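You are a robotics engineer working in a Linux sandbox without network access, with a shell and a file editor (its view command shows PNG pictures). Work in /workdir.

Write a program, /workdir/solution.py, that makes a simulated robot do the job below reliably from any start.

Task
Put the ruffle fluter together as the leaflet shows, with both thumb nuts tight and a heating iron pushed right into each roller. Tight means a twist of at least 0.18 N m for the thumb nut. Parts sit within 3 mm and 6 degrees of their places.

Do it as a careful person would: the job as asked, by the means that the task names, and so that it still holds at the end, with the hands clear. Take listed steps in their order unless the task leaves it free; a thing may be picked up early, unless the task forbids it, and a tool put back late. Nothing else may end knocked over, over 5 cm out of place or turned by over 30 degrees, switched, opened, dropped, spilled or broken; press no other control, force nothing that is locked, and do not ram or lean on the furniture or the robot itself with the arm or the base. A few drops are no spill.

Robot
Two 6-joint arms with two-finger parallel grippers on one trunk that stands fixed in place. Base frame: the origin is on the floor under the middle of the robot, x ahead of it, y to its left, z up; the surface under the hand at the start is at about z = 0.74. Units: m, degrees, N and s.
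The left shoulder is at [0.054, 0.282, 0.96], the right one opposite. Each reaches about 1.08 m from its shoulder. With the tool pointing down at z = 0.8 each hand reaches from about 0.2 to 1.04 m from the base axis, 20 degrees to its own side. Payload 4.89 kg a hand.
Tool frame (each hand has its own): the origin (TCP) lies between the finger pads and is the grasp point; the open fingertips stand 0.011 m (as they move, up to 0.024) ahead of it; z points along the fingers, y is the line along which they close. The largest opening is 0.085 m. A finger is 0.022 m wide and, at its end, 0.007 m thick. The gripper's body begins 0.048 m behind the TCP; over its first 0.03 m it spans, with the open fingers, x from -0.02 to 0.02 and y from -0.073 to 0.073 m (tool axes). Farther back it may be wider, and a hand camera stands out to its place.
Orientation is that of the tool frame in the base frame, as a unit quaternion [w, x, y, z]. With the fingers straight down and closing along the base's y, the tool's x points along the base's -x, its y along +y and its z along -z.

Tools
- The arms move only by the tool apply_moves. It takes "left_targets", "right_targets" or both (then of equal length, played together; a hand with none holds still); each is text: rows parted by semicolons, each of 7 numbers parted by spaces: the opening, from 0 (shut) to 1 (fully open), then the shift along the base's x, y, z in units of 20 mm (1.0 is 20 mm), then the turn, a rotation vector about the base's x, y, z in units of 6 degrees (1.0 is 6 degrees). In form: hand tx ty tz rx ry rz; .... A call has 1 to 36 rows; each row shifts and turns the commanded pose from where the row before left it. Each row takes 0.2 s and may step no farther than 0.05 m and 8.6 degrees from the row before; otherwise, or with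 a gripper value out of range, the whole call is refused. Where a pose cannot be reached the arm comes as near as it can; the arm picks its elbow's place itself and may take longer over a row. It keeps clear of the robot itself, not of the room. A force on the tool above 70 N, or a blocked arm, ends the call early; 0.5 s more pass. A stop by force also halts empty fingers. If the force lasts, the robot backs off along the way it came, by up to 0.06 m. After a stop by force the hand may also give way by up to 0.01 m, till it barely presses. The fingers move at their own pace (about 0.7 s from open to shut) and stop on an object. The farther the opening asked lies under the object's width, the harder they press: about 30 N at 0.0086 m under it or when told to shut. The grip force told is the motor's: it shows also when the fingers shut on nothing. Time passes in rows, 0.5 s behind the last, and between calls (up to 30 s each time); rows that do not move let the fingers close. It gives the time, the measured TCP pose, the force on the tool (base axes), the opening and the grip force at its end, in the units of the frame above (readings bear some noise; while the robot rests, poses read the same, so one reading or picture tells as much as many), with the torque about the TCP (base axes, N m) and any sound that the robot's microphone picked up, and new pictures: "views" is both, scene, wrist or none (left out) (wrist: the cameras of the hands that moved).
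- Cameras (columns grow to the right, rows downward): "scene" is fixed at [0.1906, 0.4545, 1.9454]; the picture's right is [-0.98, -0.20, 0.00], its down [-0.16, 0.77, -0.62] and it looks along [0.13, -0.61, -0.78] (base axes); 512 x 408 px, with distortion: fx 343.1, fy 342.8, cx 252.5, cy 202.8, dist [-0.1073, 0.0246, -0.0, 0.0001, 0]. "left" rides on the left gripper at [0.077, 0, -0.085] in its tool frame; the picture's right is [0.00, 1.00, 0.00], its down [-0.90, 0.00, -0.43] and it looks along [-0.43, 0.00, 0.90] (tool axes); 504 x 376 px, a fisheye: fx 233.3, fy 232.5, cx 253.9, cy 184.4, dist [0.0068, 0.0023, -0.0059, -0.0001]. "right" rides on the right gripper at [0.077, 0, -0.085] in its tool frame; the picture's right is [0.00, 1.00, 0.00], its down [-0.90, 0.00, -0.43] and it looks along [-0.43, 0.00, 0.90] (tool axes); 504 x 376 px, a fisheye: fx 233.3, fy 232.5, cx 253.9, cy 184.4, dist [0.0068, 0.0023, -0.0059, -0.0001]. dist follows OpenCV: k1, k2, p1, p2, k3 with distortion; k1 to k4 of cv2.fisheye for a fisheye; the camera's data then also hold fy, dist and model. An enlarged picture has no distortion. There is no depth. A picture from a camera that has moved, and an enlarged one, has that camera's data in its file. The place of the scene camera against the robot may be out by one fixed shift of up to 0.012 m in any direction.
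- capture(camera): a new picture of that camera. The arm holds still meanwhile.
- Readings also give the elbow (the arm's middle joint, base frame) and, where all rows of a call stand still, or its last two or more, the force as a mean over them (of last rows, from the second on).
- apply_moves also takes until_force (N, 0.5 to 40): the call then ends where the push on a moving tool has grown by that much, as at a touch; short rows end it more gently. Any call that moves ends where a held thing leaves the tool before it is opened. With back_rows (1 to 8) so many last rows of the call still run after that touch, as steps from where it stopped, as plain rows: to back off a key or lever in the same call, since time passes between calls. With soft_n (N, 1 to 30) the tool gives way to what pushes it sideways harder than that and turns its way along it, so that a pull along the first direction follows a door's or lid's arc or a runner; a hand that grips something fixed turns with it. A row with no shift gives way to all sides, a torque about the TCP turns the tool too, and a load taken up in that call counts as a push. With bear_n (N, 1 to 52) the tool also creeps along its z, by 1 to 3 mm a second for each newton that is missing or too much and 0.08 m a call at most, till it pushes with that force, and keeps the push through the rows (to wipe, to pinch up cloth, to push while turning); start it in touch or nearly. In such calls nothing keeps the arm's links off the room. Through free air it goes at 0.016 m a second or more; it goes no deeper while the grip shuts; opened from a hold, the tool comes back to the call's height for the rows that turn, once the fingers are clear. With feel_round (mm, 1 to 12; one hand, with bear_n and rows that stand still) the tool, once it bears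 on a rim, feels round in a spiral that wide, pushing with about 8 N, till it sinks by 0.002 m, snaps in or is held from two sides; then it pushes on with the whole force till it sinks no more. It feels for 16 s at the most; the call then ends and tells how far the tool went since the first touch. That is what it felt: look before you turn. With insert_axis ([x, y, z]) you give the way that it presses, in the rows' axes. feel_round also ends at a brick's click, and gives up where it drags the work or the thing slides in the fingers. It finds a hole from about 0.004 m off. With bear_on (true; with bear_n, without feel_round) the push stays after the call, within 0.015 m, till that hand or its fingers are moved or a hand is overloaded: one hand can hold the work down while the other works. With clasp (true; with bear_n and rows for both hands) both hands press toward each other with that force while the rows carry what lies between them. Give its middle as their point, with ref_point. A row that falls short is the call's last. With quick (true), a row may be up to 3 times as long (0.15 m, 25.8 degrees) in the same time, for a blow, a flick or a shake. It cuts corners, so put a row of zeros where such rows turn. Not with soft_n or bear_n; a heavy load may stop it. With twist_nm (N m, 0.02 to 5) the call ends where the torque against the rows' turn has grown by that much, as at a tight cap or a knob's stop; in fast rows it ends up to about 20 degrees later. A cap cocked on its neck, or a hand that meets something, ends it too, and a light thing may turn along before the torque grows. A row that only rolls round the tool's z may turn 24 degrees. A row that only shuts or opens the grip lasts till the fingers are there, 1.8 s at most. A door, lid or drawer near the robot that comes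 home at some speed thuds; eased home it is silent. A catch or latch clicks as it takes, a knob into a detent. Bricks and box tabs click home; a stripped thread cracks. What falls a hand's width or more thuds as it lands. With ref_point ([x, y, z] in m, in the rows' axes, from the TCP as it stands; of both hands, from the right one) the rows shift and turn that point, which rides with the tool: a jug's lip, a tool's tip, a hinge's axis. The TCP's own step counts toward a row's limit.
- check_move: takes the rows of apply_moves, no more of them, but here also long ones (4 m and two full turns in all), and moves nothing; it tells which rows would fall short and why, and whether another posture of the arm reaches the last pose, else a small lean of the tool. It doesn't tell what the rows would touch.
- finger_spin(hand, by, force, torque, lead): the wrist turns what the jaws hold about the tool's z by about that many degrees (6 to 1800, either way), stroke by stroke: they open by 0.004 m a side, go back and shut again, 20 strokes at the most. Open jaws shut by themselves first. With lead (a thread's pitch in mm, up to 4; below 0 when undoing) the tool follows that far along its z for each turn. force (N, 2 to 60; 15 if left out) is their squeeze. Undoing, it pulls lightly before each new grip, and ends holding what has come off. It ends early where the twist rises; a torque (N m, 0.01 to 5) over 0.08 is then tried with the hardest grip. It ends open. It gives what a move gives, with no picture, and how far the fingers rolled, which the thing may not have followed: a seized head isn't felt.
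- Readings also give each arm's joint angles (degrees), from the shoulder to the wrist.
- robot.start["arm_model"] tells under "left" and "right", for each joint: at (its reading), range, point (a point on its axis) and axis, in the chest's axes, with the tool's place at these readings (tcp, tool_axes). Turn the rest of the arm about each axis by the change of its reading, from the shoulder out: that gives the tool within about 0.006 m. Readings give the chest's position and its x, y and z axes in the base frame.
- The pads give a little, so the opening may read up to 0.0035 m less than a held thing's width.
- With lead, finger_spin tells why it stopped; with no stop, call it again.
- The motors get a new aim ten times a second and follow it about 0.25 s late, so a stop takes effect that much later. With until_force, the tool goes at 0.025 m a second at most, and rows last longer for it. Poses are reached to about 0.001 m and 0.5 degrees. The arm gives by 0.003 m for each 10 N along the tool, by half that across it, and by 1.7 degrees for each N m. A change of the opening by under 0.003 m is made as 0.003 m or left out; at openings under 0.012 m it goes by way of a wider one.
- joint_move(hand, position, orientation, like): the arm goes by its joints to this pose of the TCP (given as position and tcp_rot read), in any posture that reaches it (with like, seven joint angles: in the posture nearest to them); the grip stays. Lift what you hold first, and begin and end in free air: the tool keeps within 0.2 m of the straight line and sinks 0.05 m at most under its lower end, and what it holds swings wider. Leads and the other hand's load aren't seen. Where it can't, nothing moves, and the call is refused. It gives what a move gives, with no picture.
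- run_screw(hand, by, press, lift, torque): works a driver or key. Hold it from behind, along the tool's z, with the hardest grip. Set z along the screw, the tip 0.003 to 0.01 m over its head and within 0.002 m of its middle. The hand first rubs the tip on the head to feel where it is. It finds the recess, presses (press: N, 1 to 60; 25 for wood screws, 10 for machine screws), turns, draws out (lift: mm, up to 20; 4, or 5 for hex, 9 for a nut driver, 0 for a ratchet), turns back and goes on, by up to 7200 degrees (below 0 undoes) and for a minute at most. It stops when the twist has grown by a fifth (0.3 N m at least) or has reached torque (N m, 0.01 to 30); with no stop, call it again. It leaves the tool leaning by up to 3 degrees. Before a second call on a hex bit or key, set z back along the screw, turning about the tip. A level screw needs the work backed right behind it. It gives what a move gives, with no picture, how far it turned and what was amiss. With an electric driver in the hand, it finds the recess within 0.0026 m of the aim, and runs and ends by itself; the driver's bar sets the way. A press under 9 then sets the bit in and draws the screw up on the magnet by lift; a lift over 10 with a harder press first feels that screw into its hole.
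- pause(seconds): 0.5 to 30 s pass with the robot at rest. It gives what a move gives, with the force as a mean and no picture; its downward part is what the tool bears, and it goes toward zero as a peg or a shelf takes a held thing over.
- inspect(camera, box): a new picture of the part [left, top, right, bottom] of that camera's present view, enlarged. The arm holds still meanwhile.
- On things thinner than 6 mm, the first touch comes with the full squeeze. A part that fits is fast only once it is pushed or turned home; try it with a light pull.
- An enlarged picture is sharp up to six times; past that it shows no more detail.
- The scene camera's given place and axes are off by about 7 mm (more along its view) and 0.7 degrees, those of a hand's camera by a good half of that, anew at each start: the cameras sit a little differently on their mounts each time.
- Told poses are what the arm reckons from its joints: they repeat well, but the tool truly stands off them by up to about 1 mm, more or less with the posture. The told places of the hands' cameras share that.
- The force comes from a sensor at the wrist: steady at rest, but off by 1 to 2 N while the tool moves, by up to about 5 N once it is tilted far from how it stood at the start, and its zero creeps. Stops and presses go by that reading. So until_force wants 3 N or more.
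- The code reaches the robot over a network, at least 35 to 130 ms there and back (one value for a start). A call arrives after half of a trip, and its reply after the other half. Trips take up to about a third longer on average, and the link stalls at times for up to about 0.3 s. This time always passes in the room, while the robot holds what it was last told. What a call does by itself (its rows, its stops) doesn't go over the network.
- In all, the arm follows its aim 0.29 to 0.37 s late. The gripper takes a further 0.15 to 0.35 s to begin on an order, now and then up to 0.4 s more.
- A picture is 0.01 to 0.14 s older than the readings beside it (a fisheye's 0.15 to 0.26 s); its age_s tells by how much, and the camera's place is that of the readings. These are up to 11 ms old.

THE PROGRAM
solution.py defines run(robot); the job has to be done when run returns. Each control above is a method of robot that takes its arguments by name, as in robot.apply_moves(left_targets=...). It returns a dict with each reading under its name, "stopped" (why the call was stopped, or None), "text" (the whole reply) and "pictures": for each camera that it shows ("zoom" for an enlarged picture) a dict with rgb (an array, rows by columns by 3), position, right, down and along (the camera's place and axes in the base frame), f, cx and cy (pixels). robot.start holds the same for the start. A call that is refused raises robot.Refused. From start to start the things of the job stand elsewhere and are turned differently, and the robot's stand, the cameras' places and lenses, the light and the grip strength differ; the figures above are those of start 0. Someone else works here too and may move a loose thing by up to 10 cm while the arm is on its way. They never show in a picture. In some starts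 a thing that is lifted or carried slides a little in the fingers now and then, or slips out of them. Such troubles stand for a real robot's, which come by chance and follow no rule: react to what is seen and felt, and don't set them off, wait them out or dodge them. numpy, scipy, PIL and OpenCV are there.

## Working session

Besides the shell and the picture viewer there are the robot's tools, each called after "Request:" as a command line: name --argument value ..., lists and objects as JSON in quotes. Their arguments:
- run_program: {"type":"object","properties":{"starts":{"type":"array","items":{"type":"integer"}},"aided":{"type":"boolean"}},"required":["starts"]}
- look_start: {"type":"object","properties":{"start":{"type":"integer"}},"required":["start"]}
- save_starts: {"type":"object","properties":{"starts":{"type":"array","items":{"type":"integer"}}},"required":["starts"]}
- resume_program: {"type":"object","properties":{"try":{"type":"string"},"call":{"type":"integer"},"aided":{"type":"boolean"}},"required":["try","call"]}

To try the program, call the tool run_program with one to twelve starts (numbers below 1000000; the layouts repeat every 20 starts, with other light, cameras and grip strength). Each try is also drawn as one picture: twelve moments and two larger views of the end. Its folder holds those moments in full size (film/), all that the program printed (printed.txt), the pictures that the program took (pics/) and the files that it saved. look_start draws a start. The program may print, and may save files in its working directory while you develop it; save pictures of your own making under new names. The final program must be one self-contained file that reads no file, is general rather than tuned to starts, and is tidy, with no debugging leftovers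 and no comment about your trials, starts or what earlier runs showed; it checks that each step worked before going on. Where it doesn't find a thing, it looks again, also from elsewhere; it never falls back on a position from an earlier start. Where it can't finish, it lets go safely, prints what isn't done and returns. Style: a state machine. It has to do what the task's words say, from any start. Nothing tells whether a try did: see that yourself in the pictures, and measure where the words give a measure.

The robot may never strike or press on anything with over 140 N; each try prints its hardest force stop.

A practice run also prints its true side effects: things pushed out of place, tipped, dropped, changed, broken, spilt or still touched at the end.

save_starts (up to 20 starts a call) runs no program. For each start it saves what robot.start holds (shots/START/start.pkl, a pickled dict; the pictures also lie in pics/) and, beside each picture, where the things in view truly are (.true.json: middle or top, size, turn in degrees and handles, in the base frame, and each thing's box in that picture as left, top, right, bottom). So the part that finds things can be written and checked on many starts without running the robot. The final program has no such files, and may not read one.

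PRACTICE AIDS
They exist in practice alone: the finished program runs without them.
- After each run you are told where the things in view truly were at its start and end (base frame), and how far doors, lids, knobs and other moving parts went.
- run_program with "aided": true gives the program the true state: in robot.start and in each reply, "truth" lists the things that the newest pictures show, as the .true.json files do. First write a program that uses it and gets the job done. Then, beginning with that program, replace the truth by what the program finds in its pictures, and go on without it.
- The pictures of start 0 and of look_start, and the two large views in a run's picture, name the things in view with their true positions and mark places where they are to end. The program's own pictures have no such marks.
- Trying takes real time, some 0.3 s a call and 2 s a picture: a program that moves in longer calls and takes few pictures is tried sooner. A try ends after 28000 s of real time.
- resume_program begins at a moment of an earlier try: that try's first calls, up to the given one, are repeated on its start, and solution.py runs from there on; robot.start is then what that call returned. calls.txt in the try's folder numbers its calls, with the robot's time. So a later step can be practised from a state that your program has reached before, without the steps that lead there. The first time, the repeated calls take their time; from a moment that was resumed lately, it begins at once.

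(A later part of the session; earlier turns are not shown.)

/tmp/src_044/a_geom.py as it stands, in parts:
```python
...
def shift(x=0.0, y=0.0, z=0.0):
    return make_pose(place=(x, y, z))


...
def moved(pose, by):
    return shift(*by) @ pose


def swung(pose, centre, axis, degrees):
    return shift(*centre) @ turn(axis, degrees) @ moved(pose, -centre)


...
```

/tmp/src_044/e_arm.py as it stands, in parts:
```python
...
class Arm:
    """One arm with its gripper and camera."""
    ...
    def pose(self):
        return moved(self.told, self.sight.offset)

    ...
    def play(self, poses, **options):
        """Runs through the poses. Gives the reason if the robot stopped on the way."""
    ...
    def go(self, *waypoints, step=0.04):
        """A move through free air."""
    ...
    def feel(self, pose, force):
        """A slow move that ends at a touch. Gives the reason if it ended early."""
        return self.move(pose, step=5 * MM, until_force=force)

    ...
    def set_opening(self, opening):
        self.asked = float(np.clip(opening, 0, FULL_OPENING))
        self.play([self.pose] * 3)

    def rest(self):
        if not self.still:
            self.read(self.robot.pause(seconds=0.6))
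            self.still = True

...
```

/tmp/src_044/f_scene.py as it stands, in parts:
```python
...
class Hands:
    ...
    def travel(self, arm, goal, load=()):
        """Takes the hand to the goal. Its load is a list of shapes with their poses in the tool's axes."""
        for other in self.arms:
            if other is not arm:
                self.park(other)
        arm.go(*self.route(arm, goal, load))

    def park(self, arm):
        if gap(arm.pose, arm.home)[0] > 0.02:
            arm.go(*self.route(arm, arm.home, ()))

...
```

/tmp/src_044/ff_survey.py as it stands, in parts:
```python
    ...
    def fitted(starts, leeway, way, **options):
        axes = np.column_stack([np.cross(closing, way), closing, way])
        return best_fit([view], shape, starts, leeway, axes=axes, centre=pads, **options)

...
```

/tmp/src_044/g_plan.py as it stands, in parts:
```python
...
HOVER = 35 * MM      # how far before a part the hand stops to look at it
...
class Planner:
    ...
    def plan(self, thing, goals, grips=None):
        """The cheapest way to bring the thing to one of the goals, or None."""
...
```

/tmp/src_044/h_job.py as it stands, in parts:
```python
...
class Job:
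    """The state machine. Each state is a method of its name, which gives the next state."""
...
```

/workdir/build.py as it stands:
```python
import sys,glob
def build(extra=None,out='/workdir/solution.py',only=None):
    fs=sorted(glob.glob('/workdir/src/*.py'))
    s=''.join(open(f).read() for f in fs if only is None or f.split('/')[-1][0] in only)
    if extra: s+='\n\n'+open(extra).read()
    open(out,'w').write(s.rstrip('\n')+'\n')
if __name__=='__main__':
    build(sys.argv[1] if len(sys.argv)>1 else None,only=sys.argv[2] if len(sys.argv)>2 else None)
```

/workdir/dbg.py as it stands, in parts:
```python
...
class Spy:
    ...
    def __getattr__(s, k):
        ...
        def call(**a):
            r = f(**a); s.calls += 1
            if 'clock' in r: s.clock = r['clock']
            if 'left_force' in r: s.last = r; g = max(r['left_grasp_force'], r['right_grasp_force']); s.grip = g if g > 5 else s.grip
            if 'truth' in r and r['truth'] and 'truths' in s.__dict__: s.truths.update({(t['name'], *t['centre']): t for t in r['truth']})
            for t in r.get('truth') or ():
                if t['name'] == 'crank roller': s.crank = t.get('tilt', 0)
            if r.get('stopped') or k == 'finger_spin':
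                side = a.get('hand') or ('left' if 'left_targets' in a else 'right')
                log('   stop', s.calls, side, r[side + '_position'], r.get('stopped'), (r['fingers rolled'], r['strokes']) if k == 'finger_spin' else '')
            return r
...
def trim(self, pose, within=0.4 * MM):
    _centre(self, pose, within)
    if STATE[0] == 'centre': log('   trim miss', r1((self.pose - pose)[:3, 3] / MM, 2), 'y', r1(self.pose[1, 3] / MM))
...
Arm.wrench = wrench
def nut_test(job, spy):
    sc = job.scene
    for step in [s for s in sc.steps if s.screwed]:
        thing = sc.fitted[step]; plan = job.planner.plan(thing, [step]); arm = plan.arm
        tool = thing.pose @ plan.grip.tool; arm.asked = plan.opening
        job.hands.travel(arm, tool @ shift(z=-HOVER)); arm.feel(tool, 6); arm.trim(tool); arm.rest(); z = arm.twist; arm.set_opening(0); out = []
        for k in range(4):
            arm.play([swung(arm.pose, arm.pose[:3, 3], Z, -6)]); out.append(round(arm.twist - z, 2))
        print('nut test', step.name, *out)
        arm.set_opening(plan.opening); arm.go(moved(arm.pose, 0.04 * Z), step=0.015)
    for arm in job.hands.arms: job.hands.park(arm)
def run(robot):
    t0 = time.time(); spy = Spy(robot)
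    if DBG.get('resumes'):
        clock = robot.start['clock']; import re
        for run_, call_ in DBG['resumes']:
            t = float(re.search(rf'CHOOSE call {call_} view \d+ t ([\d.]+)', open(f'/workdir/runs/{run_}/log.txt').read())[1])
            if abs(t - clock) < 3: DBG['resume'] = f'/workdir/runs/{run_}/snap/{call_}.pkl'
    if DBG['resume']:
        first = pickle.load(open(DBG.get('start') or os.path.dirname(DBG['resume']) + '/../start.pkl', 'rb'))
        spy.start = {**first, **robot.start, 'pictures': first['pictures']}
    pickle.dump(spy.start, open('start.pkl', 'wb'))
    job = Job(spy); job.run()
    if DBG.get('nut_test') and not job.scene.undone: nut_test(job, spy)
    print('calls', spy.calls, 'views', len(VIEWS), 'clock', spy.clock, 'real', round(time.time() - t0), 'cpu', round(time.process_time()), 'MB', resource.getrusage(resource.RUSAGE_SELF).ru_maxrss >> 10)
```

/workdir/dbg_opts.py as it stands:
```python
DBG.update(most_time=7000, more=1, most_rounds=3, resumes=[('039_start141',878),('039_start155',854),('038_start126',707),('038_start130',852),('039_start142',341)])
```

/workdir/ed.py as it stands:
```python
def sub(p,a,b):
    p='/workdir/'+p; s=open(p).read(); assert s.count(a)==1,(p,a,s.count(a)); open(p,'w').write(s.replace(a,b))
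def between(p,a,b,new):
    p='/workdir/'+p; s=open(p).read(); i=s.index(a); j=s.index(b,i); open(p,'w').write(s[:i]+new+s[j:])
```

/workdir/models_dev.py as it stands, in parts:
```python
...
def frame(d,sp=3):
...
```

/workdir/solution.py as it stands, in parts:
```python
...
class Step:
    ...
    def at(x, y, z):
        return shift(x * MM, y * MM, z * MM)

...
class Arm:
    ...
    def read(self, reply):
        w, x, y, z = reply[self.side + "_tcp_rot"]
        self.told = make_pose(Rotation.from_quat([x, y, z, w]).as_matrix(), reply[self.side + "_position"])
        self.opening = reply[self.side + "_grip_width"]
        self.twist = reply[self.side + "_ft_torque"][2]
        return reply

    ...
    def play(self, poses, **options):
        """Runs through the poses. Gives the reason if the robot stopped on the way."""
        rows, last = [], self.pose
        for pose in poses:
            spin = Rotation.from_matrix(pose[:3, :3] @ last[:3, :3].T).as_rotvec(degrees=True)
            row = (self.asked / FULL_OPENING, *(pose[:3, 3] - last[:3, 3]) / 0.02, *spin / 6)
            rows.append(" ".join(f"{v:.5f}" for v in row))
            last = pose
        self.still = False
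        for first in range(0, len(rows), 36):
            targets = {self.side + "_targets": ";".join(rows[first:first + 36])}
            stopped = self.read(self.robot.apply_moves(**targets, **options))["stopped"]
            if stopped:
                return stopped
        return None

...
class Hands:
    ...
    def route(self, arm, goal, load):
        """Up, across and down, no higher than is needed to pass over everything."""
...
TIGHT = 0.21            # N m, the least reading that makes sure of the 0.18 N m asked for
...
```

```bash
cd /workdir && python3 - <<'E'
from ed import between
between('dbg.py','def nut_test(job, spy):','def run(robot):','''def nut_test(job, spy):
    sc = job.scene
    for step in [s for s in sc.steps if s.screwed]:
        thing = sc.fitted[step]; plan = job.planner.plan(thing, [step]); arm = plan.arm
        tool = thing.pose @ plan.grip.tool; arm.asked = plan.opening
        def yaw():
            ts = [t for t in spy.capture(camera=arm.side).get('truth') or () if t['name'] == 'thumb nut' and np.linalg.norm(np.array(t['centre']) - thing.middle) < 0.02]
            return ts[0]['yaw'] if ts else None
        job.hands.travel(arm, tool @ shift(z=-HOVER)); y0 = yaw(); arm.feel(tool, 6); arm.trim(tool); arm.rest(); z = arm.twist; arm.set_opening(0); out = []
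        g = spy.last[arm.side + '_grasp_force']
        for k in range(9):
            arm.play([swung(arm.pose, arm.pose[:3, 3], Z, -4)]); t = arm.twist - z; y = yaw()
            out.append(f"{t:.2f}/{'?' if y is None or y0 is None else round((y0 - y + 180) % 360 - 180, 1)}")
        print('nut test', step.name, 'grip', round(g), 'wrenched', WRENCHED.get(step.name), *out)
        arm.set_opening(plan.opening); arm.go(moved(arm.pose, 0.04 * Z), step=0.015)
    for arm in job.hands.arms: job.hands.park(arm)
WRENCHED = {}
_wrench = Arm.wrench
def wrench(self, enough):
    most = _wrench(self, enough); WRENCHED.setdefault('left thumb nut' if self.pose[1, 3] > JOB[0].scene.frame.pose[1, 3] else 'right thumb nut', []).append(round(float(most), 2)); return most
Arm.wrench = wrench
JOB = []
''')
from ed import sub
sub('dbg.py','job = Job(spy); job.run()','job = Job(spy); JOB.append(job); job.run()')
E
grep -n "wrench" dbg.py | cut -c1-200; echo "DBG.update(most_time=5000, nut_test=1)" > dbg_opts.py; python3 build.py dbg.py && python3 -c "import solution"; head -c 600 shots/0/pics/000_right.true.json; sed -n 60,162p dbg.py | grep -n "aided\|truth" | cut -c1-260
```

```text
155:_wrench = Arm.wrench
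156:def wrench(self, enough):
160:    self.play = spy_play; most = _wrench(self, enough); del self.play
161:    log('   wrench', round(most, 2), seen[1:-1], 'grip', self.robot.grip); return most
162:Arm.wrench = wrench
176:        print('nut test', step.name, 'grip', round(g), 'wrenched', WRENCHED.get(step.name), *out)
180:_wrench = Arm.wrench
181:def wrench(self, enough):
182:    most = _wrench(self, enough); WRENCHED.setdefault('left thumb nut' if self.pose[1, 3] > JOB[0].scene.frame.pose[1, 3] else 'right thumb nut', []).append(round(float(most), 2)); return most
183:Arm.wrench = wrench
{"time_s": 0.0, "things": [{"name": "half bearing", "centre": [0.43, 0.173, 0.748], "size": [0.019, 0.032, 0.016], "yaw": 23.0, "tilt": 0, "foot_top_z": [0.74, 0.756], "box": [469, 21, 493, 50]}, {"name": "half bearing", "centre": [0.412, 0.109, 0.748], "size": [0.019, 0.032, 0.016], "yaw": -59.0, "tilt": 180, "foot_top_z": [0.74, 0.756], "box": [453, 4, 478, 36]}, {"name": "double bearing", "centre": [0.665, 0.275, 0.755], "size": [0.019, 0.032, 0.03], "yaw": -117.0, "tilt": 0, "foot_top_z": [0.74, 0.77], "box": [486, 125, 503, 145]}, {"name": "rubber buffer", "centre": [0.517, -0.163, 0.747]16:        if name == 'seek': LOST[0] = self.plan.thing.kind.name; spy.truths = {}
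36:                for t in getattr(spy, 'truths', {}).values():
```

```bash
cd /workdir && python3 - <<'E'
from ed import sub
sub('dbg.py','''_wrench = Arm.wrench
def wrench(self, enough):
    most = _wrench(self, enough); WRENCHED''','''_wrench2 = Arm.wrench
def wrench(self, enough):
    most = _wrench2(self, enough); WRENCHED''')
E
python3 build.py dbg.py && python3 -c "import solution"; df -h /workdir | tail -1
```

```text
/dev/vda        252G   12G   70G  15% /
```

Request:
run_program --starts '[216,217,218,219,237,249,266,293]' --aided true

```text
start 216: the program ran to its end; ended at 1957 s after 953 calls; force stops 0; side effects: none; picture: runs/046_start216/film.png
truly, at the start (base frame, m): half bearing middle [0.681, 0.319, 0.748], turned -9.0 degrees; half bearing middle [0.798, 0.172, 0.748], turned -124.0 degrees; double bearing middle [0.678, 0.265, 0.755], turned 101.0 degrees; rubber buffer middle [0.832, 0.016, 0.747], turned -160.0 degrees; half bearing middle [0.808, 0.09, 0.748], turned 63.0 degrees; half bearing middle [0.67, 0.156, 0.748], turned -86.0 degrees; double bearing middle [0.726, 0.107, 0.755], turned 88.0 degrees; rubber buffer middle [0.788, 0.239, 0.747], turned 99.0 degrees; crank roller middle [0.602, -0.154, 0.755], turned 163.0 degrees; plain roller middle [0.835, -0.277, 0.784], turned -101.0 degrees; heating iron middle [0.89, -0.273, 0.774], turned -101.0 degrees; heating iron middle [0.934, -0.282, 0.774], turned -101.0 degrees; fluter yoke middle [0.871, 0.289, 0.753], turned 75.0 degrees; feed block middle [0.937, 0.07, 0.767], turned 70.0 degrees; thumb nut middle [0.894, -0.132, 0.748], turned -117.0 degrees; thumb nut middle [0.942, -0.037, 0.748], turned -127.0 degrees
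truly, at the end (base frame, m): half bearing middle [0.75, 0.038, 0.782], turned -90.0 degrees; half bearing middle [0.75, 0.038, 0.828], turned -90.0 degrees; double bearing middle [0.75, 0.038, 0.805], turned 90.0 degrees; rubber buffer middle [0.75, -0.078, 0.842], turned -90.0 degrees; half bearing middle [0.75, -0.078, 0.782], turned -90.0 degrees; half bearing middle [0.75, -0.078, 0.828], turned -90.0 degrees; double bearing middle [0.75, -0.078, 0.805], turned -90.0 degrees; rubber buffer middle [0.75, 0.038, 0.842], turned 90.0 degrees; crank roller middle [0.75, -0.04, 0.779], turned -90.0 degrees; plain roller middle [0.75, -0.021, 0.819], turned -90.0 degrees; heating iron middle [0.75, 0.014, 0.789], turned -90.0 degrees; heating iron middle [0.75, 0.016, 0.819], turned -90.0 degrees; fluter yoke middle [0.751, -0.019, 0.863], turned -90.0 degrees; feed block middle [0.705, -0.02, 0.779], turned 90.0 degrees; thumb nut middle [0.769, -0.078, 0.864], turned 105.0 degrees; thumb nut middle [0.769, 0.038, 0.864], turned -39.0 degrees
CARRY: the right hand was stopped: stopped in row 11 (right hand): the held thing left the tool; the commanded pose is now the measured one
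CARRY: the right hand was stopped: stopped in row 12 (right hand): the held thing left the tool; the commanded pose is now the measured one
The fluter is put together.
nut test left thumb nut grip 32 wrenched [0.28, 0.28, 0.29, 0.23, 0.36] 0.12/0.0 0.08/0.0 0.01/0.0 0.08/0.0 0.29/1.0 0.38/1.0 0.33/1.0 0.26/1.0 0.20/1.0
nut test right thumb nut grip 31 wrenched [0.26, 0.26, 0.24, 0.25, 0.28, 0.29, 0.28, 0.31] 0.19/1.0 0.13/1.0 0.05/1.0 -0.04/1.0 0.14/1.0 0.30/1.0 0.31/2.0 0.27/3.0 0.26/4.0
calls 953 views 139 clock 1957.0 real 3279 cpu 346 MB 387

start 217: the program ran to its end; ended at 2020 s after 911 calls; force stops 0; side effects: none; picture: runs/046_start217/film.png
truly, at the start (base frame, m): half bearing middle [0.649, 0.347, 0.748], turned -16.0 degrees; half bearing middle [0.635, 0.133, 0.748], turned -90.0 degrees; double bearing middle [0.53, 0.065, 0.755], turned 73.0 degrees; rubber buffer middle [0.418, 0.287, 0.747], turned -133.0 degrees; half bearing middle [0.761, 0.068, 0.748], turned -161.0 degrees; half bearing middle [0.653, 0.187, 0.748], turned -67.0 degrees; double bearing middle [0.603, 0.322, 0.755], turned -159.0 degrees; rubber buffer middle [0.651, 0.407, 0.747], turned -62.0 degrees; crank roller middle [0.624, -0.086, 0.761], turned 68.0 degrees; plain roller middle [0.792, -0.207, 0.784], turned -107.0 degrees; heating iron middle [0.847, -0.208, 0.774], turned -107.0 degrees; heating iron middle [0.89, -0.222, 0.774], turned -107.0 degrees; fluter yoke middle [0.77, 0.23, 0.753], turned 115.0 degrees; feed block middle [0.88, 0.195, 0.767], turned -100.0 degrees; thumb nut middle [0.847, -0.067, 0.748], turned 66.0 degrees; thumb nut middle [0.767, -0.06, 0.748], turned 5.0 degrees
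truly, at the end (base frame, m): half bearing middle [0.7, 0.089, 0.782], turned 90.0 degrees; half bearing middle [0.7, -0.028, 0.828], turned 90.0 degrees; double bearing middle [0.7, 0.089, 0.805], turned 90.0 degrees; rubber buffer middle [0.7, -0.027, 0.842], turned -90.0 degrees; half bearing middle [0.7, -0.028, 0.782], turned 90.0 degrees; half bearing middle [0.7, 0.088, 0.828], turned -90.0 degrees; double bearing middle [0.7, -0.028, 0.805], turned 90.0 degrees; rubber buffer middle [0.7, 0.089, 0.842], turned -90.0 degrees; crank roller middle [0.699, 0.01, 0.779], turned -90.0 degrees; plain roller middle [0.7, 0.029, 0.819], turned -90.0 degrees; heating iron middle [0.7, 0.064, 0.789], turned -90.0 degrees; heating iron middle [0.7, 0.065, 0.819], turned -90.0 degrees; fluter yoke middle [0.701, 0.031, 0.863], turned -90.0 degrees; feed block middle [0.655, 0.03, 0.779], turned -90.0 degrees; thumb nut middle [0.719, 0.088, 0.864], turned -74.0 degrees; thumb nut middle [0.719, -0.028, 0.864], turned -91.0 degrees
CARRY: the half bearing has slipped out
CARRY: the left hand was stopped: stopped in row 7 (left hand): the held thing left the tool; the commanded pose is now the measured one
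CARRY: the left hand was stopped: stopped in row 6 (left hand): the held thing left the tool; the commanded pose is now the measured one
PICK: the heating iron is not where it was seen
The fluter is put together.
nut test left thumb nut grip 41 wrenched [0.31] -0.02/0.0 0.10/1.0 0.19/3.0 0.24/6.0 0.21/9.0 0.23/13.0 0.23/17.0 0.21/20.0 0.26/24.0
nut test right thumb nut grip 41 wrenched [0.24, 0.3] 0.08/0.0 0.06/0.0 0.18/0.0 0.31/2.0 0.35/5.0 0.37/8.0 0.28/10.0 0.28/12.0 0.26/14.0
calls 911 views 164 clock 2019.6 real 3195 cpu 427 MB 362

start 218: the program ran to its end; ended at 1570 s after 673 calls; force stops 0; side effects: none; picture: runs/046_start218/film.png
truly, at the start (base frame, m): half bearing middle [0.688, 0.145, 0.748], turned 106.0 degrees; half bearing middle [0.437, 0.299, 0.748], turned -92.0 degrees; double bearing middle [0.693, 0.22, 0.755], turned -115.0 degrees; rubber buffer middle [0.77, 0.475, 0.747], turned 50.0 degrees; half bearing middle [0.641, 0.251, 0.748], turned -59.0 degrees; half bearing middle [0.411, 0.122, 0.748], turned -114.0 degrees; double bearing middle [0.707, 0.098, 0.755], turned -124.0 degrees; rubber buffer middle [0.566, 0.368, 0.747], turned -6.0 degrees; crank roller middle [0.455, -0.107, 0.755], turned 125.0 degrees; plain roller middle [0.69, -0.167, 0.784], turned -86.0 degrees; heating iron middle [0.742, -0.149, 0.774], turned -86.0 degrees; heating iron middle [0.787, -0.146, 0.774], turned -86.0 degrees; fluter yoke middle [0.715, 0.355, 0.753], turned -128.0 degrees; feed block middle [0.761, 0.22, 0.767], turned -94.0 degrees; thumb nut middle [0.772, 0.048, 0.748], turned 145.0 degrees; thumb nut middle [0.668, -0.001, 0.748], turned 49.0 degrees
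truly, at the end (base frame, m): half bearing middle [0.6, 0.022, 0.782], turned -90.0 degrees; half bearing middle [0.6, 0.022, 0.828], turned 90.0 degrees; double bearing middle [0.6, 0.022, 0.805], turned -90.0 degrees; rubber buffer middle [0.6, 0.138, 0.842], turned 90.0 degrees; half bearing middle [0.6, 0.138, 0.782], turned -90.0 degrees; half bearing middle [0.6, 0.138, 0.828], turned -90.0 degrees; double bearing middle [0.6, 0.138, 0.805], turned 90.0 degrees; rubber buffer middle [0.6, 0.022, 0.842], turned -90.0 degrees; crank roller middle [0.6, 0.06, 0.779], turned -90.0 degrees; plain roller middle [0.6, 0.079, 0.819], turned 90.0 degrees; heating iron middle [0.6, 0.114, 0.789], turned -90.0 degrees; heating iron middle [0.6, 0.114, 0.819], turned -90.0 degrees; fluter yoke middle [0.601, 0.081, 0.863], turned 90.0 degrees; feed block middle [0.555, 0.08, 0.779], turned -90.0 degrees; thumb nut middle [0.619, 0.138, 0.864], turned 162.0 degrees; thumb nut middle [0.619, 0.022, 0.864], turned -173.0 degrees
The fluter is put together.
nut test left thumb nut grip 41 wrenched [0.28, 0.33] 0.19/1.0 0.26/3.0 0.27/5.0 0.31/9.0 0.32/12.0 0.35/16.0 0.55/18.0 0.46/18.0 0.41/18.0
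nut test right thumb nut grip 41 wrenched [0.31] 0.13/0.0 0.07/0.0 0.16/1.0 0.28/2.0 0.22/4.0 0.25/8.0 0.28/12.0 0.29/16.0 0.30/19.0
calls 673 views 117 clock 1570.3 real 2826 cpu 371 MB 393

start 219: the program ran to its end; ended at 1646 s after 714 calls; force stops 0; side effects: none; picture: runs/046_start219/film.png
truly, at the start (base frame, m): half bearing middle [0.703, 0.032, 0.748], turned -23.0 degrees; half bearing middle [0.509, 0.108, 0.748], turned -88.0 degrees; double bearing middle [0.427, 0.264, 0.755], turned 1.0 degrees; rubber buffer middle [0.557, 0.127, 0.747], turned 96.0 degrees; half bearing middle [0.543, -0.047, 0.748], turned -101.0 degrees; half bearing middle [0.462, -0.001, 0.748], turned -55.0 degrees; double bearing middle [0.728, -0.068, 0.755], turned 20.0 degrees; rubber buffer middle [0.599, 0.279, 0.747], turned -125.0 degrees; crank roller middle [0.56, -0.269, 0.755], turned -45.0 degrees; plain roller middle [0.741, -0.3, 0.784], turned -92.0 degrees; heating iron middle [0.795, -0.287, 0.774], turned -92.0 degrees; heating iron middle [0.84, -0.289, 0.774], turned -92.0 degrees; fluter yoke middle [0.724, 0.193, 0.753], turned -121.0 degrees; feed block middle [0.851, 0.216, 0.767], turned -145.0 degrees; thumb nut middle [0.832, 0.071, 0.748], turned 24.0 degrees; thumb nut middle [0.838, -0.037, 0.748], turned 38.0 degrees
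truly, at the end (base frame, m): half bearing middle [0.65, -0.128, 0.782], turned 90.0 degrees; half bearing middle [0.65, -0.128, 0.828], turned -90.0 degrees; double bearing middle [0.65, -0.012, 0.805], turned 90.0 degrees; rubber buffer middle [0.65, -0.128, 0.842], turned 90.0 degrees; half bearing middle [0.65, -0.012, 0.782], turned -90.0 degrees; half bearing middle [0.65, -0.012, 0.828], turned 90.0 degrees; double bearing middle [0.65, -0.128, 0.805], turned 90.0 degrees; rubber buffer middle [0.65, -0.012, 0.842], turned 90.0 degrees; crank roller middle [0.649, -0.091, 0.779], turned -90.0 degrees; plain roller middle [0.65, -0.071, 0.819], turned 90.0 degrees; heating iron middle [0.65, -0.036, 0.789], turned -90.0 degrees; heating iron middle [0.65, -0.036, 0.819], turned -90.0 degrees; fluter yoke middle [0.651, -0.069, 0.863], turned 90.0 degrees; feed block middle [0.605, -0.07, 0.779], turned -90.0 degrees; thumb nut middle [0.669, -0.012, 0.864], turned 50.0 degrees; thumb nut middle [0.669, -0.128, 0.864], turned 148.0 degrees
The fluter is put together.
nut test left thumb nut grip 28 wrenched [0.29, 0.3] 0.14/0.0 0.08/0.0 0.15/0.0 0.24/2.0 0.26/4.0 0.27/6.0 0.23/8.0 0.23/10.0 0.28/12.0
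nut test right thumb nut grip 28 wrenched [0.25, 0.28, 0.29, 0.3] 0.09/0.0 0.02/0.0 0.24/0.0 0.29/1.0 0.32/3.0 0.29/4.0 0.25/5.0 0.24/6.0 0.21/6.0
calls 714 views 110 clock 1645.9 real 2762 cpu 267 MB 362

start 237: the program ran to its end; ended at 1751 s after 808 calls; force stops 1, the hardest at 70 N; side effects: none; picture: runs/046_start237/film.png
truly, at the start (base frame, m): half bearing middle [0.649, 0.346, 0.748], turned -16.0 degrees; half bearing middle [0.635, 0.133, 0.748], turned -90.0 degrees; double bearing middle [0.53, 0.065, 0.755], turned 73.0 degrees; rubber buffer middle [0.418, 0.287, 0.747], turned -133.0 degrees; half bearing middle [0.761, 0.067, 0.748], turned -161.0 degrees; half bearing middle [0.654, 0.187, 0.748], turned -67.0 degrees; double bearing middle [0.603, 0.322, 0.755], turned -159.0 degrees; rubber buffer middle [0.651, 0.407, 0.747], turned -62.0 degrees; crank roller middle [0.624, -0.086, 0.761], turned 68.0 degrees; plain roller middle [0.792, -0.207, 0.784], turned -107.0 degrees; heating iron middle [0.847, -0.209, 0.774], turned -107.0 degrees; heating iron middle [0.89, -0.222, 0.774], turned -107.0 degrees; fluter yoke middle [0.77, 0.23, 0.753], turned 115.0 degrees; feed block middle [0.88, 0.195, 0.767], turned -100.0 degrees; thumb nut middle [0.847, -0.067, 0.748], turned 66.0 degrees; thumb nut middle [0.767, -0.06, 0.748], turned 5.0 degrees
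truly, at the end (base frame, m): half bearing middle [0.7, 0.088, 0.782], turned 90.0 degrees; half bearing middle [0.7, 0.088, 0.828], turned -90.0 degrees; double bearing middle [0.7, 0.088, 0.805], turned -90.0 degrees; rubber buffer middle [0.7, -0.028, 0.842], turned -90.0 degrees; half bearing middle [0.7, -0.028, 0.782], turned -90.0 degrees; half bearing middle [0.7, -0.028, 0.828], turned -90.0 degrees; double bearing middle [0.7, -0.028, 0.805], turned -90.0 degrees; rubber buffer middle [0.7, 0.088, 0.842], turned -90.0 degrees; crank roller middle [0.699, 0.01, 0.779], turned -90.0 degrees; plain roller middle [0.7, 0.029, 0.819], turned 90.0 degrees; heating iron middle [0.7, 0.064, 0.789], turned -90.0 degrees; heating iron middle [0.7, 0.064, 0.819], turned -90.0 degrees; fluter yoke middle [0.701, 0.031, 0.863], turned -90.0 degrees; feed block middle [0.655, 0.03, 0.779], turned -90.0 degrees; thumb nut middle [0.719, 0.088, 0.864], turned 87.0 degrees; thumb nut middle [0.719, -0.028, 0.864], turned 126.0 degrees
CARRY: the left hand was stopped: stopped in row 9 (left hand): the force on the tool passed its limit at 70 N (the readings are from after the stop); the commanded pose is now the measured one
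PICK: the right hand was stopped: stopped in row 4 (right hand): the held thing left the tool; the commanded pose is now the measured one
PICK: the half bearing is not where it was seen
The fluter is put together.
nut test left thumb nut grip 35 wrenched [0.25, 0.32] -0.02/0.0 0.13/0.0 0.22/1.0 0.26/3.0 0.34/6.0 0.29/9.0 0.25/11.0 0.28/13.0 0.25/15.0
nut test right thumb nut grip 35 wrenched [0.26, 0.29, 0.31] 0.06/0.0 0.02/0.0 0.20/0.0 0.28/2.0 0.38/4.0 0.26/6.0 0.29/7.0 0.18/9.0 0.24/10.0
calls 808 views 139 clock 1751.3 real 2958 cpu 370 MB 380

start 249: the program ran to its end; ended at 1979 s after 904 calls; force stops 0; side effects: none; picture: runs/046_start249/film.png
truly, at the start (base frame, m): half bearing middle [0.602, 0.05, 0.748], turned -64.0 degrees; half bearing middle [0.541, 0.173, 0.748], turned -73.0 degrees; double bearing middle [0.792, 0.086, 0.755], turned 50.0 degrees; rubber buffer middle [0.484, 0.399, 0.747], turned -90.0 degrees; half bearing middle [0.838, 0.355, 0.748], turned 44.0 degrees; half bearing middle [0.673, 0.154, 0.748], turned -120.0 degrees; double bearing middle [0.794, 0.406, 0.755], turned -45.0 degrees; rubber buffer middle [0.504, 0.045, 0.747], turned -5.0 degrees; crank roller middle [0.512, -0.132, 0.755], turned 169.0 degrees; plain roller middle [0.763, -0.206, 0.784], turned -68.0 degrees; heating iron middle [0.806, -0.172, 0.774], turned -68.0 degrees; heating iron middle [0.847, -0.155, 0.774], turned -68.0 degrees; fluter yoke middle [0.804, 0.219, 0.753], turned 164.0 degrees; feed block middle [0.576, -0.023, 0.767], turned -76.0 degrees; thumb nut middle [0.866, 0.108, 0.748], turned -59.0 degrees; thumb nut middle [0.826, 0.005, 0.748], turned -149.0 degrees
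truly, at the end (base frame, m): half bearing middle [0.7, 0.088, 0.782], turned -90.0 degrees; half bearing middle [0.7, 0.088, 0.828], turned -90.0 degrees; double bearing middle [0.7, -0.028, 0.805], turned 90.0 degrees; rubber buffer middle [0.7, -0.028, 0.842], turned -90.0 degrees; half bearing middle [0.7, -0.028, 0.828], turned 90.0 degrees; half bearing middle [0.7, -0.028, 0.782], turned -90.0 degrees; double bearing middle [0.7, 0.088, 0.805], turned -90.0 degrees; rubber buffer middle [0.7, 0.088, 0.842], turned 90.0 degrees; crank roller middle [0.699, 0.009, 0.779], turned -90.0 degrees; plain roller middle [0.7, 0.029, 0.819], turned -90.0 degrees; heating iron middle [0.7, 0.064, 0.819], turned -90.0 degrees; heating iron middle [0.7, 0.064, 0.789], turned -90.0 degrees; fluter yoke middle [0.701, 0.031, 0.863], turned -90.0 degrees; feed block middle [0.655, 0.03, 0.779], turned -91.0 degrees; thumb nut middle [0.719, 0.088, 0.864], turned -41.0 degrees; thumb nut middle [0.719, -0.028, 0.864], turned 137.0 degrees
PICK: the half bearing is not where it was seen
The fluter is put together.
nut test left thumb nut grip 30 wrenched [0.26, 0.27, 0.28, 0.26, 0.3] 0.40/1.0 0.26/1.0 0.24/1.0 0.19/1.0 0.13/1.0 0.06/1.0 0.04/1.0 -0.01/1.0 0.18/1.0
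nut test right thumb nut grip 30 wrenched [0.26, 0.22, 0.23, 0.31] 0.03/0.0 0.20/1.0 0.27/2.0 0.23/4.0 0.23/5.0 0.22/6.0 0.18/6.0 0.18/7.0 0.10/7.0
calls 904 views 143 clock 1978.8 real 3220 cpu 353 MB 378

start 266: the program ran to its end; ended at 2071 s after 1062 calls; force stops 0; side effects: none; picture: runs/046_start266/film.png
truly, at the start (base frame, m): half bearing middle [0.783, 0.03, 0.748], turned 76.0 degrees; half bearing middle [0.551, 0.004, 0.748], turned -57.0 degrees; double bearing middle [0.693, 0.332, 0.755], turned 21.0 degrees; rubber buffer middle [0.822, -0.055, 0.747], turned -125.0 degrees; half bearing middle [0.599, 0.231, 0.748], turned 30.0 degrees; half bearing middle [0.529, 0.052, 0.748], turned -64.0 degrees; double bearing middle [0.504, 0.29, 0.755], turned 88.0 degrees; rubber buffer middle [0.8, 0.077, 0.747], turned -63.0 degrees; crank roller middle [0.479, -0.216, 0.755], turned -112.0 degrees; plain roller middle [0.768, -0.301, 0.784], turned -109.0 degrees; heating iron middle [0.823, -0.304, 0.774], turned -109.0 degrees; heating iron middle [0.866, -0.318, 0.774], turned -109.0 degrees; fluter yoke middle [0.868, 0.268, 0.753], turned 36.0 degrees; feed block middle [0.679, 0.107, 0.767], turned -77.0 degrees; thumb nut middle [0.833, 0.022, 0.748], turned 86.0 degrees; thumb nut middle [0.826, -0.161, 0.748], turned 7.0 degrees
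truly, at the end (base frame, m): half bearing middle [0.7, -0.012, 0.782], turned 90.0 degrees; half bearing middle [0.7, -0.128, 0.782], turned 90.0 degrees; double bearing middle [0.7, -0.012, 0.805], turned -90.0 degrees; rubber buffer middle [0.7, -0.012, 0.842], turned 90.0 degrees; half bearing middle [0.7, -0.128, 0.828], turned 90.0 degrees; half bearing middle [0.7, -0.012, 0.828], turned -90.0 degrees; double bearing middle [0.7, -0.128, 0.805], turned 90.0 degrees; rubber buffer middle [0.7, -0.128, 0.842], turned 90.0 degrees; crank roller middle [0.7, -0.09, 0.779], turned -90.0 degrees; plain roller middle [0.7, -0.071, 0.819], turned -90.0 degrees; heating iron middle [0.7, -0.036, 0.819], turned -90.0 degrees; heating iron middle [0.7, -0.035, 0.789], turned -90.0 degrees; fluter yoke middle [0.701, -0.069, 0.863], turned -90.0 degrees; feed block middle [0.655, -0.069, 0.779], turned 90.0 degrees; thumb nut middle [0.719, -0.128, 0.864], turned -88.0 degrees; thumb nut middle [0.719, -0.012, 0.864], turned 26.0 degrees
The fluter is put together.
nut test left thumb nut grip 24 wrenched [0.21, 0.2, 0.23, 0.24, 0.21, 0.22, 0.2, 0.19, 0.28] 0.05/0.0 -0.02/0.0 0.13/0.0 0.23/1.0 0.26/1.0 0.20/1.0 0.22/1.0 0.16/1.0 0.09/1.0
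nut test right thumb nut grip 24 wrenched [0.19, 0.2, 0.18, 0.17, 0.21, 0.21, 0.21, 0.19, 0.21] 0.23/1.0 0.22/2.0 0.21/3.0 0.13/3.0 0.19/3.0 0.11/3.0 0.07/3.0 0.01/3.0 0.07/3.0
calls 1062 views 136 clock 2071.2 real 3398 cpu 303 MB 403

start 293: the program ran to its end; ended at 1835 s after 942 calls; force stops 0; side effects: none; picture: runs/046_start293/film.png
truly, at the start (base frame, m): half bearing middle [0.61, 0.285, 0.748], turned 72.0 degrees; half bearing middle [0.593, 0.027, 0.748], turned -66.0 degrees; double bearing middle [0.832, 0.124, 0.755], turned -46.0 degrees; rubber buffer middle [0.682, 0.217, 0.747], turned -134.0 degrees; half bearing middle [0.746, 0.256, 0.748], turned -124.0 degrees; half bearing middle [0.677, 0.054, 0.748], turned -118.0 degrees; double bearing middle [0.497, 0.064, 0.755], turned 135.0 degrees; rubber buffer middle [0.931, 0.29, 0.747], turned -26.0 degrees; crank roller middle [0.538, -0.174, 0.755], turned -29.0 degrees; plain roller middle [0.837, -0.281, 0.784], turned -95.0 degrees; heating iron middle [0.891, -0.271, 0.774], turned -95.0 degrees; heating iron middle [0.935, -0.275, 0.774], turned -95.0 degrees; fluter yoke middle [0.755, 0.14, 0.753], turned -80.0 degrees; feed block middle [0.88, -0.022, 0.767], turned 172.0 degrees; thumb nut middle [0.831, -0.137, 0.748], turned 145.0 degrees; thumb nut middle [0.902, -0.1, 0.748], turned -2.0 degrees
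truly, at the end (base frame, m): half bearing middle [0.75, -0.128, 0.782], turned 90.0 degrees; half bearing middle [0.75, -0.012, 0.828], turned -90.0 degrees; double bearing middle [0.75, -0.012, 0.805], turned 90.0 degrees; rubber buffer middle [0.75, -0.012, 0.842], turned 89.0 degrees; half bearing middle [0.75, -0.012, 0.782], turned -90.0 degrees; half bearing middle [0.75, -0.128, 0.828], turned -90.0 degrees; double bearing middle [0.75, -0.128, 0.805], turned 90.0 degrees; rubber buffer middle [0.75, -0.128, 0.842], turned -90.0 degrees; crank roller middle [0.75, -0.091, 0.779], turned -90.0 degrees; plain roller middle [0.75, -0.071, 0.819], turned -90.0 degrees; heating iron middle [0.75, -0.036, 0.789], turned -90.0 degrees; heating iron middle [0.75, -0.036, 0.819], turned -90.0 degrees; fluter yoke middle [0.751, -0.069, 0.863], turned 90.0 degrees; feed block middle [0.705, -0.07, 0.779], turned 90.0 degrees; thumb nut middle [0.769, -0.012, 0.864], turned 1.0 degrees; thumb nut middle [0.769, -0.128, 0.864], turned 128.0 degrees
The fluter is put together.
nut test left thumb nut grip 24 wrenched [0.21, 0.24, 0.22, 0.2, 0.26, 0.23, 0.24, 0.22, 0.25] 0.25/2.0 0.24/2.0 0.22/3.0 0.18/4.0 0.14/4.0 0.09/4.0 0.04/4.0 0.01/4.0 0.03/4.0
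nut test right thumb nut grip 24 wrenched [0.16, 0.2, 0.23, 0.2, 0.22, 0.21, 0.25, 0.24, 0.23] 0.22/1.0 0.22/2.0 0.20/3.0 0.17/3.0 0.15/3.0 0.10/3.0 0.09/3.0 0.00/3.0 0.04/3.0
calls 942 views 118 clock 1835.0 real 3330 cpu 325 MB 411
```

```bash
cd /workdir && grep -n -i "TIGHTEN\|wrench\|stop .*rolled\|finger\|twist" runs/046_start266/log.txt | cut -c1-230 | head -40; grep -n "finger_spin" runs/046_start266/calls.txt; grep -n -i "TIGHTEN\|wrench\|twist" runs/046_start217/log.txt | cut -c1-230; sed -n 155,162p dbg.py | cut -c1-250
```

```text
506:TIGHTEN call 548 view 113 t 1093.8 
510:   stop 553 right [0.7187, -0.0116, 0.8904] the twist at the wrist rose to the torque asked for (252.0, 4)
511:   wrench 0.21 [0.06, -0.03, 0.14, 0.17, 0.21, 0.19, 0.17, 0.14, -0.01, 0.02] grip 24.0
512:   wrench 0.2 [0.18, 0.16, 0.14, 0.06, -0.01, 0.21, 0.2, 0.19, 0.13, 0.1] grip 24.0
513:   wrench 0.23 [0.25, 0.21, 0.17, 0.16, 0.08, -0.02, 0.2, 0.23, 0.19, 0.14] grip 23.8
514:   wrench 0.24 [0.05, 0.25, 0.26, 0.22, 0.21, 0.14, 0.06, 0.05, 0.23, 0.21] grip 24.4
515:   wrench 0.21 [0.1, -0.01, 0.21, 0.23, 0.19, 0.18, 0.16, 0.07, -0.01, 0.18] grip 23.9
516:   wrench 0.22 [0.15, 0.08, -0.01, 0.2, 0.23, 0.21, 0.18, 0.13, 0.07, 0.03] grip 23.8
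517:   wrench 0.2 [0.21, 0.14, 0.06, 0.0, 0.2, 0.2, 0.21, 0.17, 0.11, 0.04] grip 23.4
518:   wrench 0.19 [0.21, 0.21, 0.14, 0.07, 0.0, 0.21, 0.24, 0.2, 0.12, 0.08] grip 23.6
519:   wrench 0.28 [0.27, 0.25, 0.2, 0.13, 0.06, 0.01, 0.24, 0.31, 0.21, 0.13] grip 23.7
547:TIGHTEN call 743 view 118 t 1488.0 
551:   stop 751 left [0.7191, -0.1281, 0.8862] the twist at the wrist rose to the torque asked for (278.0, 4)
552:   wrench 0.19 [0.09, 0.07, -0.02, 0.14, 0.16, 0.17, 0.17, 0.15, 0.11, 0.06] grip 24.1
553:   wrench 0.2 [0.19, 0.2, 0.13, 0.11, 0.04, -0.03, 0.18, 0.17, 0.15, 0.13] grip 23.7
554:   wrench 0.18 [0.06, 0.16, 0.14, 0.16, 0.14, 0.05, 0.02, 0.09, 0.16, 0.21] grip 23.8
555:   wrench 0.17 [0.06, -0.02, 0.15, 0.19, 0.15, 0.13, 0.02, 0.03, 0.07, 0.21] grip 24.5
556:   wrench 0.21 [0.12, 0.02, -0.01, 0.21, 0.2, 0.22, 0.18, 0.09, 0.02, 0.1] grip 23.6
557:   wrench 0.2 [0.13, 0.06, 0.03, 0.06, 0.21, 0.2, 0.16, 0.13, 0.06, 0.0] grip 23.8
558:   wrench 0.2 [0.18, 0.15, 0.08, 0.01, 0.16, 0.23, 0.18, 0.17, 0.09, 0.02] grip 24.0
559:   wrench 0.19 [0.2, 0.15, 0.12, 0.05, -0.02, 0.2, 0.2, 0.19, 0.15, 0.08] grip 24.0
560:   wrench 0.22 [0.22, 0.21, 0.16, 0.09, 0.04, 0.04, 0.24, 0.19, 0.19, 0.13] grip 24.4
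551:551 1163.2 s finger_spin
552:552 1224.6 s finger_spin
553:553 1261.5 s finger_spin
749:749 1557.6 s finger_spin
750:750 1620.4 s finger_spin
751:751 1657.5 s finger_spin
474:TIGHTEN call 536 view 111 t 1061.9 
478:   stop 544 right [0.7185, 0.0883, 0.8885] the twist at the wrist rose to the torque asked for (239.0, 4)
479:   wrench 0.31 [0.14, 0.18, 0.21, 0.2, 0.26, 0.25, 0.33, 0.29] grip 41.1
527:TIGHTEN call 635 view 128 t 1389.3 
531:   stop 643 right [0.7186, -0.0277, 0.8929] the twist at the wrist rose to the torque asked for (212.0, 4)
532:   wrench 0.24 [0.17, 0.18, 0.19, 0.25, 0.23, 0.21, 0.19, 0.15, 0.06, 0.12] grip 41.0
533:   wrench 0.3 [0.24, 0.2, 0.13, 0.08, 0.11, 0.23, 0.28, 0.34] grip 40.9
_wrench = Arm.wrench
def wrench(self, enough):
    seen, play = [], self.play
    def spy_play(*a, **k):
        r = play(*a, **k); seen.append(self.twist); return r
    self.play = spy_play; most = _wrench(self, enough); del self.play
    log('   wrench', round(most, 2), seen[1:-1], 'grip', self.robot.grip); return most
Arm.wrench = wrench
```

```bash
cd /workdir && grep -n -B12 -A3 "force on the tool passed" runs/046_start237/log.txt | cut -c1-260 | head -60
```

```text
65-CHOOSE call 132 view 39 t 307.8 left lower half bearing
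66-CHOOSE call 132 view 39 t 307.8 right lower half bearing
67-   plan left half bearing [0.763, 0.068, 0.749] -> free spot tilts 30 30 grip [-12.9, 0.0, 30.3] [-0.87, 0.0, -0.5] open 43.9 standoff 0.0 cost 13.5 goalcost 0.0 cpu 2.7
68-PICK call 132 view 39 t 307.8 
69-   fit 39 half bearing share 0.88 merit 121 vs start [-0.9, -0.3, 0.0] [-0.0, -0.0, 0.1]
70-   fit 39 half bearing share 0.71 merit 63 vs start [-1.0, -0.4, 0.0] [-0.0, 0.0, 0.2]
71-   fit 39 half bearing share 0.7 merit 61 vs start [-1.0, -0.4, 0.0] [0.0, -0.0, 0.3]
72-   opening 31.8 grasp vs nominal (tool axes) [0.4, 0.0, 0.1] [0.1, 0.4, 0.2]
73-CARRY call 143 view 40 t 327.9 
74-   fit 40 half bearing share 0.63 merit 39 vs start [0.0, 1.5, 0.0] [0.4, 0.0, -0.6]
75-   fit 40 half bearing share 0.8 merit 94 vs start [-0.1, 0.1, 0.4] [0.5, 0.5, -0.7]
76-   fit 40 half bearing share 0.81 merit 98 vs start [4.0, 0.1, 7.2] [-0.6, 29.3, 0.6]
77:   stop 147 left [0.7357, 0.0842, 0.8967] stopped in row 9 (left hand): the force on the tool passed its limit at 70 N (the readings are from after the stop); the commanded pose is now the measured one 
78:   !!! Trouble the left hand was stopped: stopped in row 9 (left hand): the force on the tool passed its limit at 70 N (the readings are from after the stop); the commanded pose is now the measured one
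79-   opening 31.8 grasp vs nominal (tool axes) [0.2, -0.1, -0.3] [0.1, 1.0, 0.2]
80-RECOVER call 147 view 41 t 337.2 
81-   stop 150 left [0.5283, 0.1598, 0.7735] stopped in row 8 (left hand): the force on the tool changed by as much as was asked; the commanded pose now lies on the row's line, as far along as the tool got 
```

```bash
cd /workdir
cat > exp_nut.py <<'E'
import numpy as np
MODE = '@MODE@'
SIDE = '@SIDE@'
def run(robot):
    side = SIDE; s = robot.start; at = np.array(s[side + '_position'])
    def rows(rs, **k): return robot.apply_moves(**{side + '_targets': ';'.join(f'{o} 0 0 0 0 0 {a / 6}' for o, a in rs)}, **k)
    def yaw():
        ts = [t for t in robot.capture(camera=side).get('truth') or () if t['name'] == 'thumb nut' and np.linalg.norm(np.array(t['centre'][:2]) - at[:2]) < 0.02]
        return ts[0]['yaw'] if ts else np.nan
    y0 = yaw(); adv = lambda: round((y0 - yaw() + 90) % 360 - 90)
    OPEN = 0.38
    rows([(OPEN, 0)] * 3)
    def slow(n=10, step=6):
        z = robot.pause(seconds=0.6)[side + '_ft_torque'][2]; rows([(0, 0)] * 3); out = []
        for k in range(n): out.append(round(rows([(0, -step)])[side + '_ft_torque'][2] - z, 2))
        rows([(OPEN, 0)] * 3); rows([(OPEN, step)] * n); print('  slow', out, 'adv', adv())
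    def fast(step, n, **k):
        z = robot.pause(seconds=0.6)[side + '_ft_torque'][2]; rows([(0, 0)] * 3)
        r = rows([(0, -step)] * n, **k); rows([(OPEN, 0)] * 3); rows([(OPEN, step)] * n, **k); print('  fast', step, n, r['stopped'], round(r[side + '_ft_torque'][2] - z, 2), 'adv', adv())
    def spin(**k):
        r = robot.finger_spin(hand=side, **k); print('  spin', k, r['stopped'], r['fingers rolled'], r['strokes'], 'adv', adv(), 't', r['clock']); rows([(OPEN, 0)] * 3)
    exec(MODE.replace('|', '\n'))
E
sed -e "s/@SIDE@/left/" -e "s/@MODE@/for k in range(5): slow()|for k in range(5): fast(6, 10)|slow()|for k in range(5): fast(24, 4)|slow()|for k in range(2): spin(by=240, torque=0.6, lead=1.0)|slow()/" exp_nut.py > solution.py; cat t13.py | head -30
```

```text
from sv import *
import types
def setup(run,snap):
    sc=scene_of(run,snap); st=pickle.load(open(rundir(run)+'/start.pkl','rb'))
    h=Hands(types.SimpleNamespace(start=st),sc); return sc,h,Planner(h)
def ground_picture(sc,k=4):
    g=sc.ground; im=cv2.cvtColor((np.clip(g.heights/0.1,0,1)*200+55*~g.free).astype(np.uint8),cv2.COLOR_GRAY2BGR); im=cv2.resize(im,None,fx=k,fy=k,interpolation=cv2.INTER_NEAREST)
    for t in sc.things():
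        p=((carry(t.pose,t.kind.shape.hull)[:,:2]-g.CORNER)/g.CELL*k+k/2)[:,::-1].astype(np.int32)
        cv2.polylines(im,[cv2.convexHull(np.ascontiguousarray(p))],True,(0,255,0) if t in sc.loose else (0,128,255),1)
    return im[::-1,::-1]
if __name__=='__main__':
    sc,h,pl=setup('022_start29',407)
    t=[t for t in sc.loose if t.kind is HALF][0]; print(np.round(sc.in_fluter(t),3))
    for g in HALF.grips:
        tilt=angle_between(-Z,(t.pose@g.tool)[:3,2])
        if tilt<62:
            c=[pl.taking(a,t,g)[0] for a in h.arms]
            print(round(tilt),round(g.width/MM),np.round((t.pose@g.tool)[:3,1],1),round(g.cost,1),np.round(c,1),end=' | ')
    cv2.imwrite('v/a.png',ground_picture(sc))
```

Request:
resume_program --try "046_start266" --call 751 --aided true

```text
start 266: the program ran to its end; ended at 1931 s after 188 calls; force stops 0; side effects: none; picture: runs/047_start266/film.png
truly, at the start (base frame, m): half bearing middle [0.783, 0.03, 0.748], turned 76.0 degrees; half bearing middle [0.551, 0.004, 0.748], turned -57.0 degrees; double bearing middle [0.693, 0.332, 0.755], turned 21.0 degrees; rubber buffer middle [0.822, -0.055, 0.747], turned -125.0 degrees; half bearing middle [0.599, 0.231, 0.748], turned 30.0 degrees; half bearing middle [0.529, 0.052, 0.748], turned -64.0 degrees; double bearing middle [0.504, 0.29, 0.755], turned 88.0 degrees; rubber buffer middle [0.8, 0.077, 0.747], turned -63.0 degrees; crank roller middle [0.479, -0.216, 0.755], turned -112.0 degrees; plain roller middle [0.768, -0.301, 0.784], turned -109.0 degrees; heating iron middle [0.823, -0.304, 0.774], turned -109.0 degrees; heating iron middle [0.866, -0.318, 0.774], turned -109.0 degrees; fluter yoke middle [0.868, 0.268, 0.753],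 turned 36.0 degrees; feed block middle [0.679, 0.107, 0.767], turned -77.0 degrees; thumb nut middle [0.833, 0.022, 0.748], turned 86.0 degrees; thumb nut middle [0.826, -0.161, 0.748], turned 7.0 degrees
truly, at the end (base frame, m): double bearing middle [0.7, -0.012, 0.805], turned -90.0 degrees; rubber buffer middle [0.7, -0.012, 0.842], turned 90.0 degrees; half bearing middle [0.7, -0.128, 0.828], turned 90.0 degrees; half bearing middle [0.7, -0.012, 0.828], turned -90.0 degrees; double bearing middle [0.7, -0.128, 0.805], turned 90.0 degrees; rubber buffer middle [0.7, -0.128, 0.842], turned 90.0 degrees; crank roller middle [0.7, -0.09, 0.779], turned -90.0 degrees; plain roller middle [0.7, -0.07, 0.819], turned -90.0 degrees; heating iron middle [0.823, -0.304, 0.774], turned -109.0 degrees; heating iron middle [0.866, -0.318, 0.774], turned -109.0 degrees; fluter yoke middle [0.701, -0.069, 0.863], turned -90.0 degrees; feed block middle [0.679, 0.107, 0.767], turned -77.0 degrees; thumb nut middle [0.719, -0.128, 0.864], turned -101.0 degrees; thumb nut middle [0.719, -0.012, 0.864], turned 27.0 degrees; roller rest middle [0.783, -0.306, 0.76], turned -109.0 degrees; fluter leaflet middle [1.028, -0.097, 0.873], turned -91.0 degrees
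  slow [0.15, 0.17, 0.2, 0.19, 0.16, 0.13, 0.01, -0.02, 0.16, 0.16] adv 21
  slow [0.11, 0.04, 0.09, 0.24, 0.18, 0.16, 0.14, 0.09, 0.05, 0.13] adv 26
  slow [0.17, 0.11, 0.05, 0.08, 0.17, 0.19, 0.18, 0.13, 0.08, 0.04] adv 32
  slow [0.16, 0.14, 0.12, 0.05, -0.03, 0.2, 0.2, 0.19, 0.14, 0.06] adv 38
  slow [0.31, 0.2, 0.16, 0.16, 0.06, -0.04, 0.2, 0.22, 0.19, 0.12] adv 44
  fast 6 10 None 0.16 adv 46
  fast 6 10 None 0.19 adv 48
  fast 6 10 None 0.16 adv 50
  fast 6 10 None 0.19 adv 51
  fast 6 10 None 0.22 adv 53
  slow [-0.01, -0.07, 0.21, 0.19, 0.18, 0.15, 0.07, 0.03, 0.16, 0.22] adv 57
  fast 24 4 None 0.23 adv 58
  fast 24 4 None 0.2 adv 59
  fast 24 4 None 0.18 adv 60
  fast 24 4 None 0.18 adv 61
  fast 24 4 None 0.15 adv 61
  slow [0.16, 0.09, 0.03, 0.15, 0.24, 0.21, 0.17, 0.1, 0.07, -0.02] adv 64
  spin {'by': 240, 'torque': 0.6, 'lead': 1.0} None 240.0 2 adv 67 t 1883.4
  spin {'by': 240, 'torque': 0.6, 'lead': 1.0} None 240.0 3 adv 69 t 1912.9
  slow [0.1, 0.06, 0.05, 0.26, 0.22, 0.18, 0.12, 0.03, -0.04, 0.25] adv 71
```

```bash
cd /workdir && python3 - <<'E'
from ed import sub
sub('exp_nut.py','''    exec(MODE''','''    last = [y0, 0]
    def total():
        y = yaw(); last[1] += (last[0] - y + 180) % 360 - 180; last[0] = y; return round(last[1])
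    def trace(step, n=10, wait=0):
        z = robot.pause(seconds=0.6)[side + '_ft_torque'][2]; r = rows([(0, 0)] * 3); out = [f"g{r[side + '_ft_torque'][2] - z:.2f}/{total()}"]
        for k in range(n):
            t = rows([(0, -step)])[side + '_ft_torque'][2] - z
            w = f"~{robot.pause(seconds=wait)[side + '_ft_torque'][2] - z:.2f}" if wait else ''
            out.append(f"{t:.2f}{w}/{total()}")
        rows([(OPEN, 0)] * 3); rows([(OPEN, step)] * n); print(' ', step, *out)
    exec(MODE''')
E
sed -e "s/@SIDE@/right/" -e "s/@MODE@/for k in range(4): trace(-6)|for k in range(10): trace(6)|trace(3, 6, 2)|for k in range(4): trace(-6)/" exp_nut.py > solution.py
```

```text
(no output)
```

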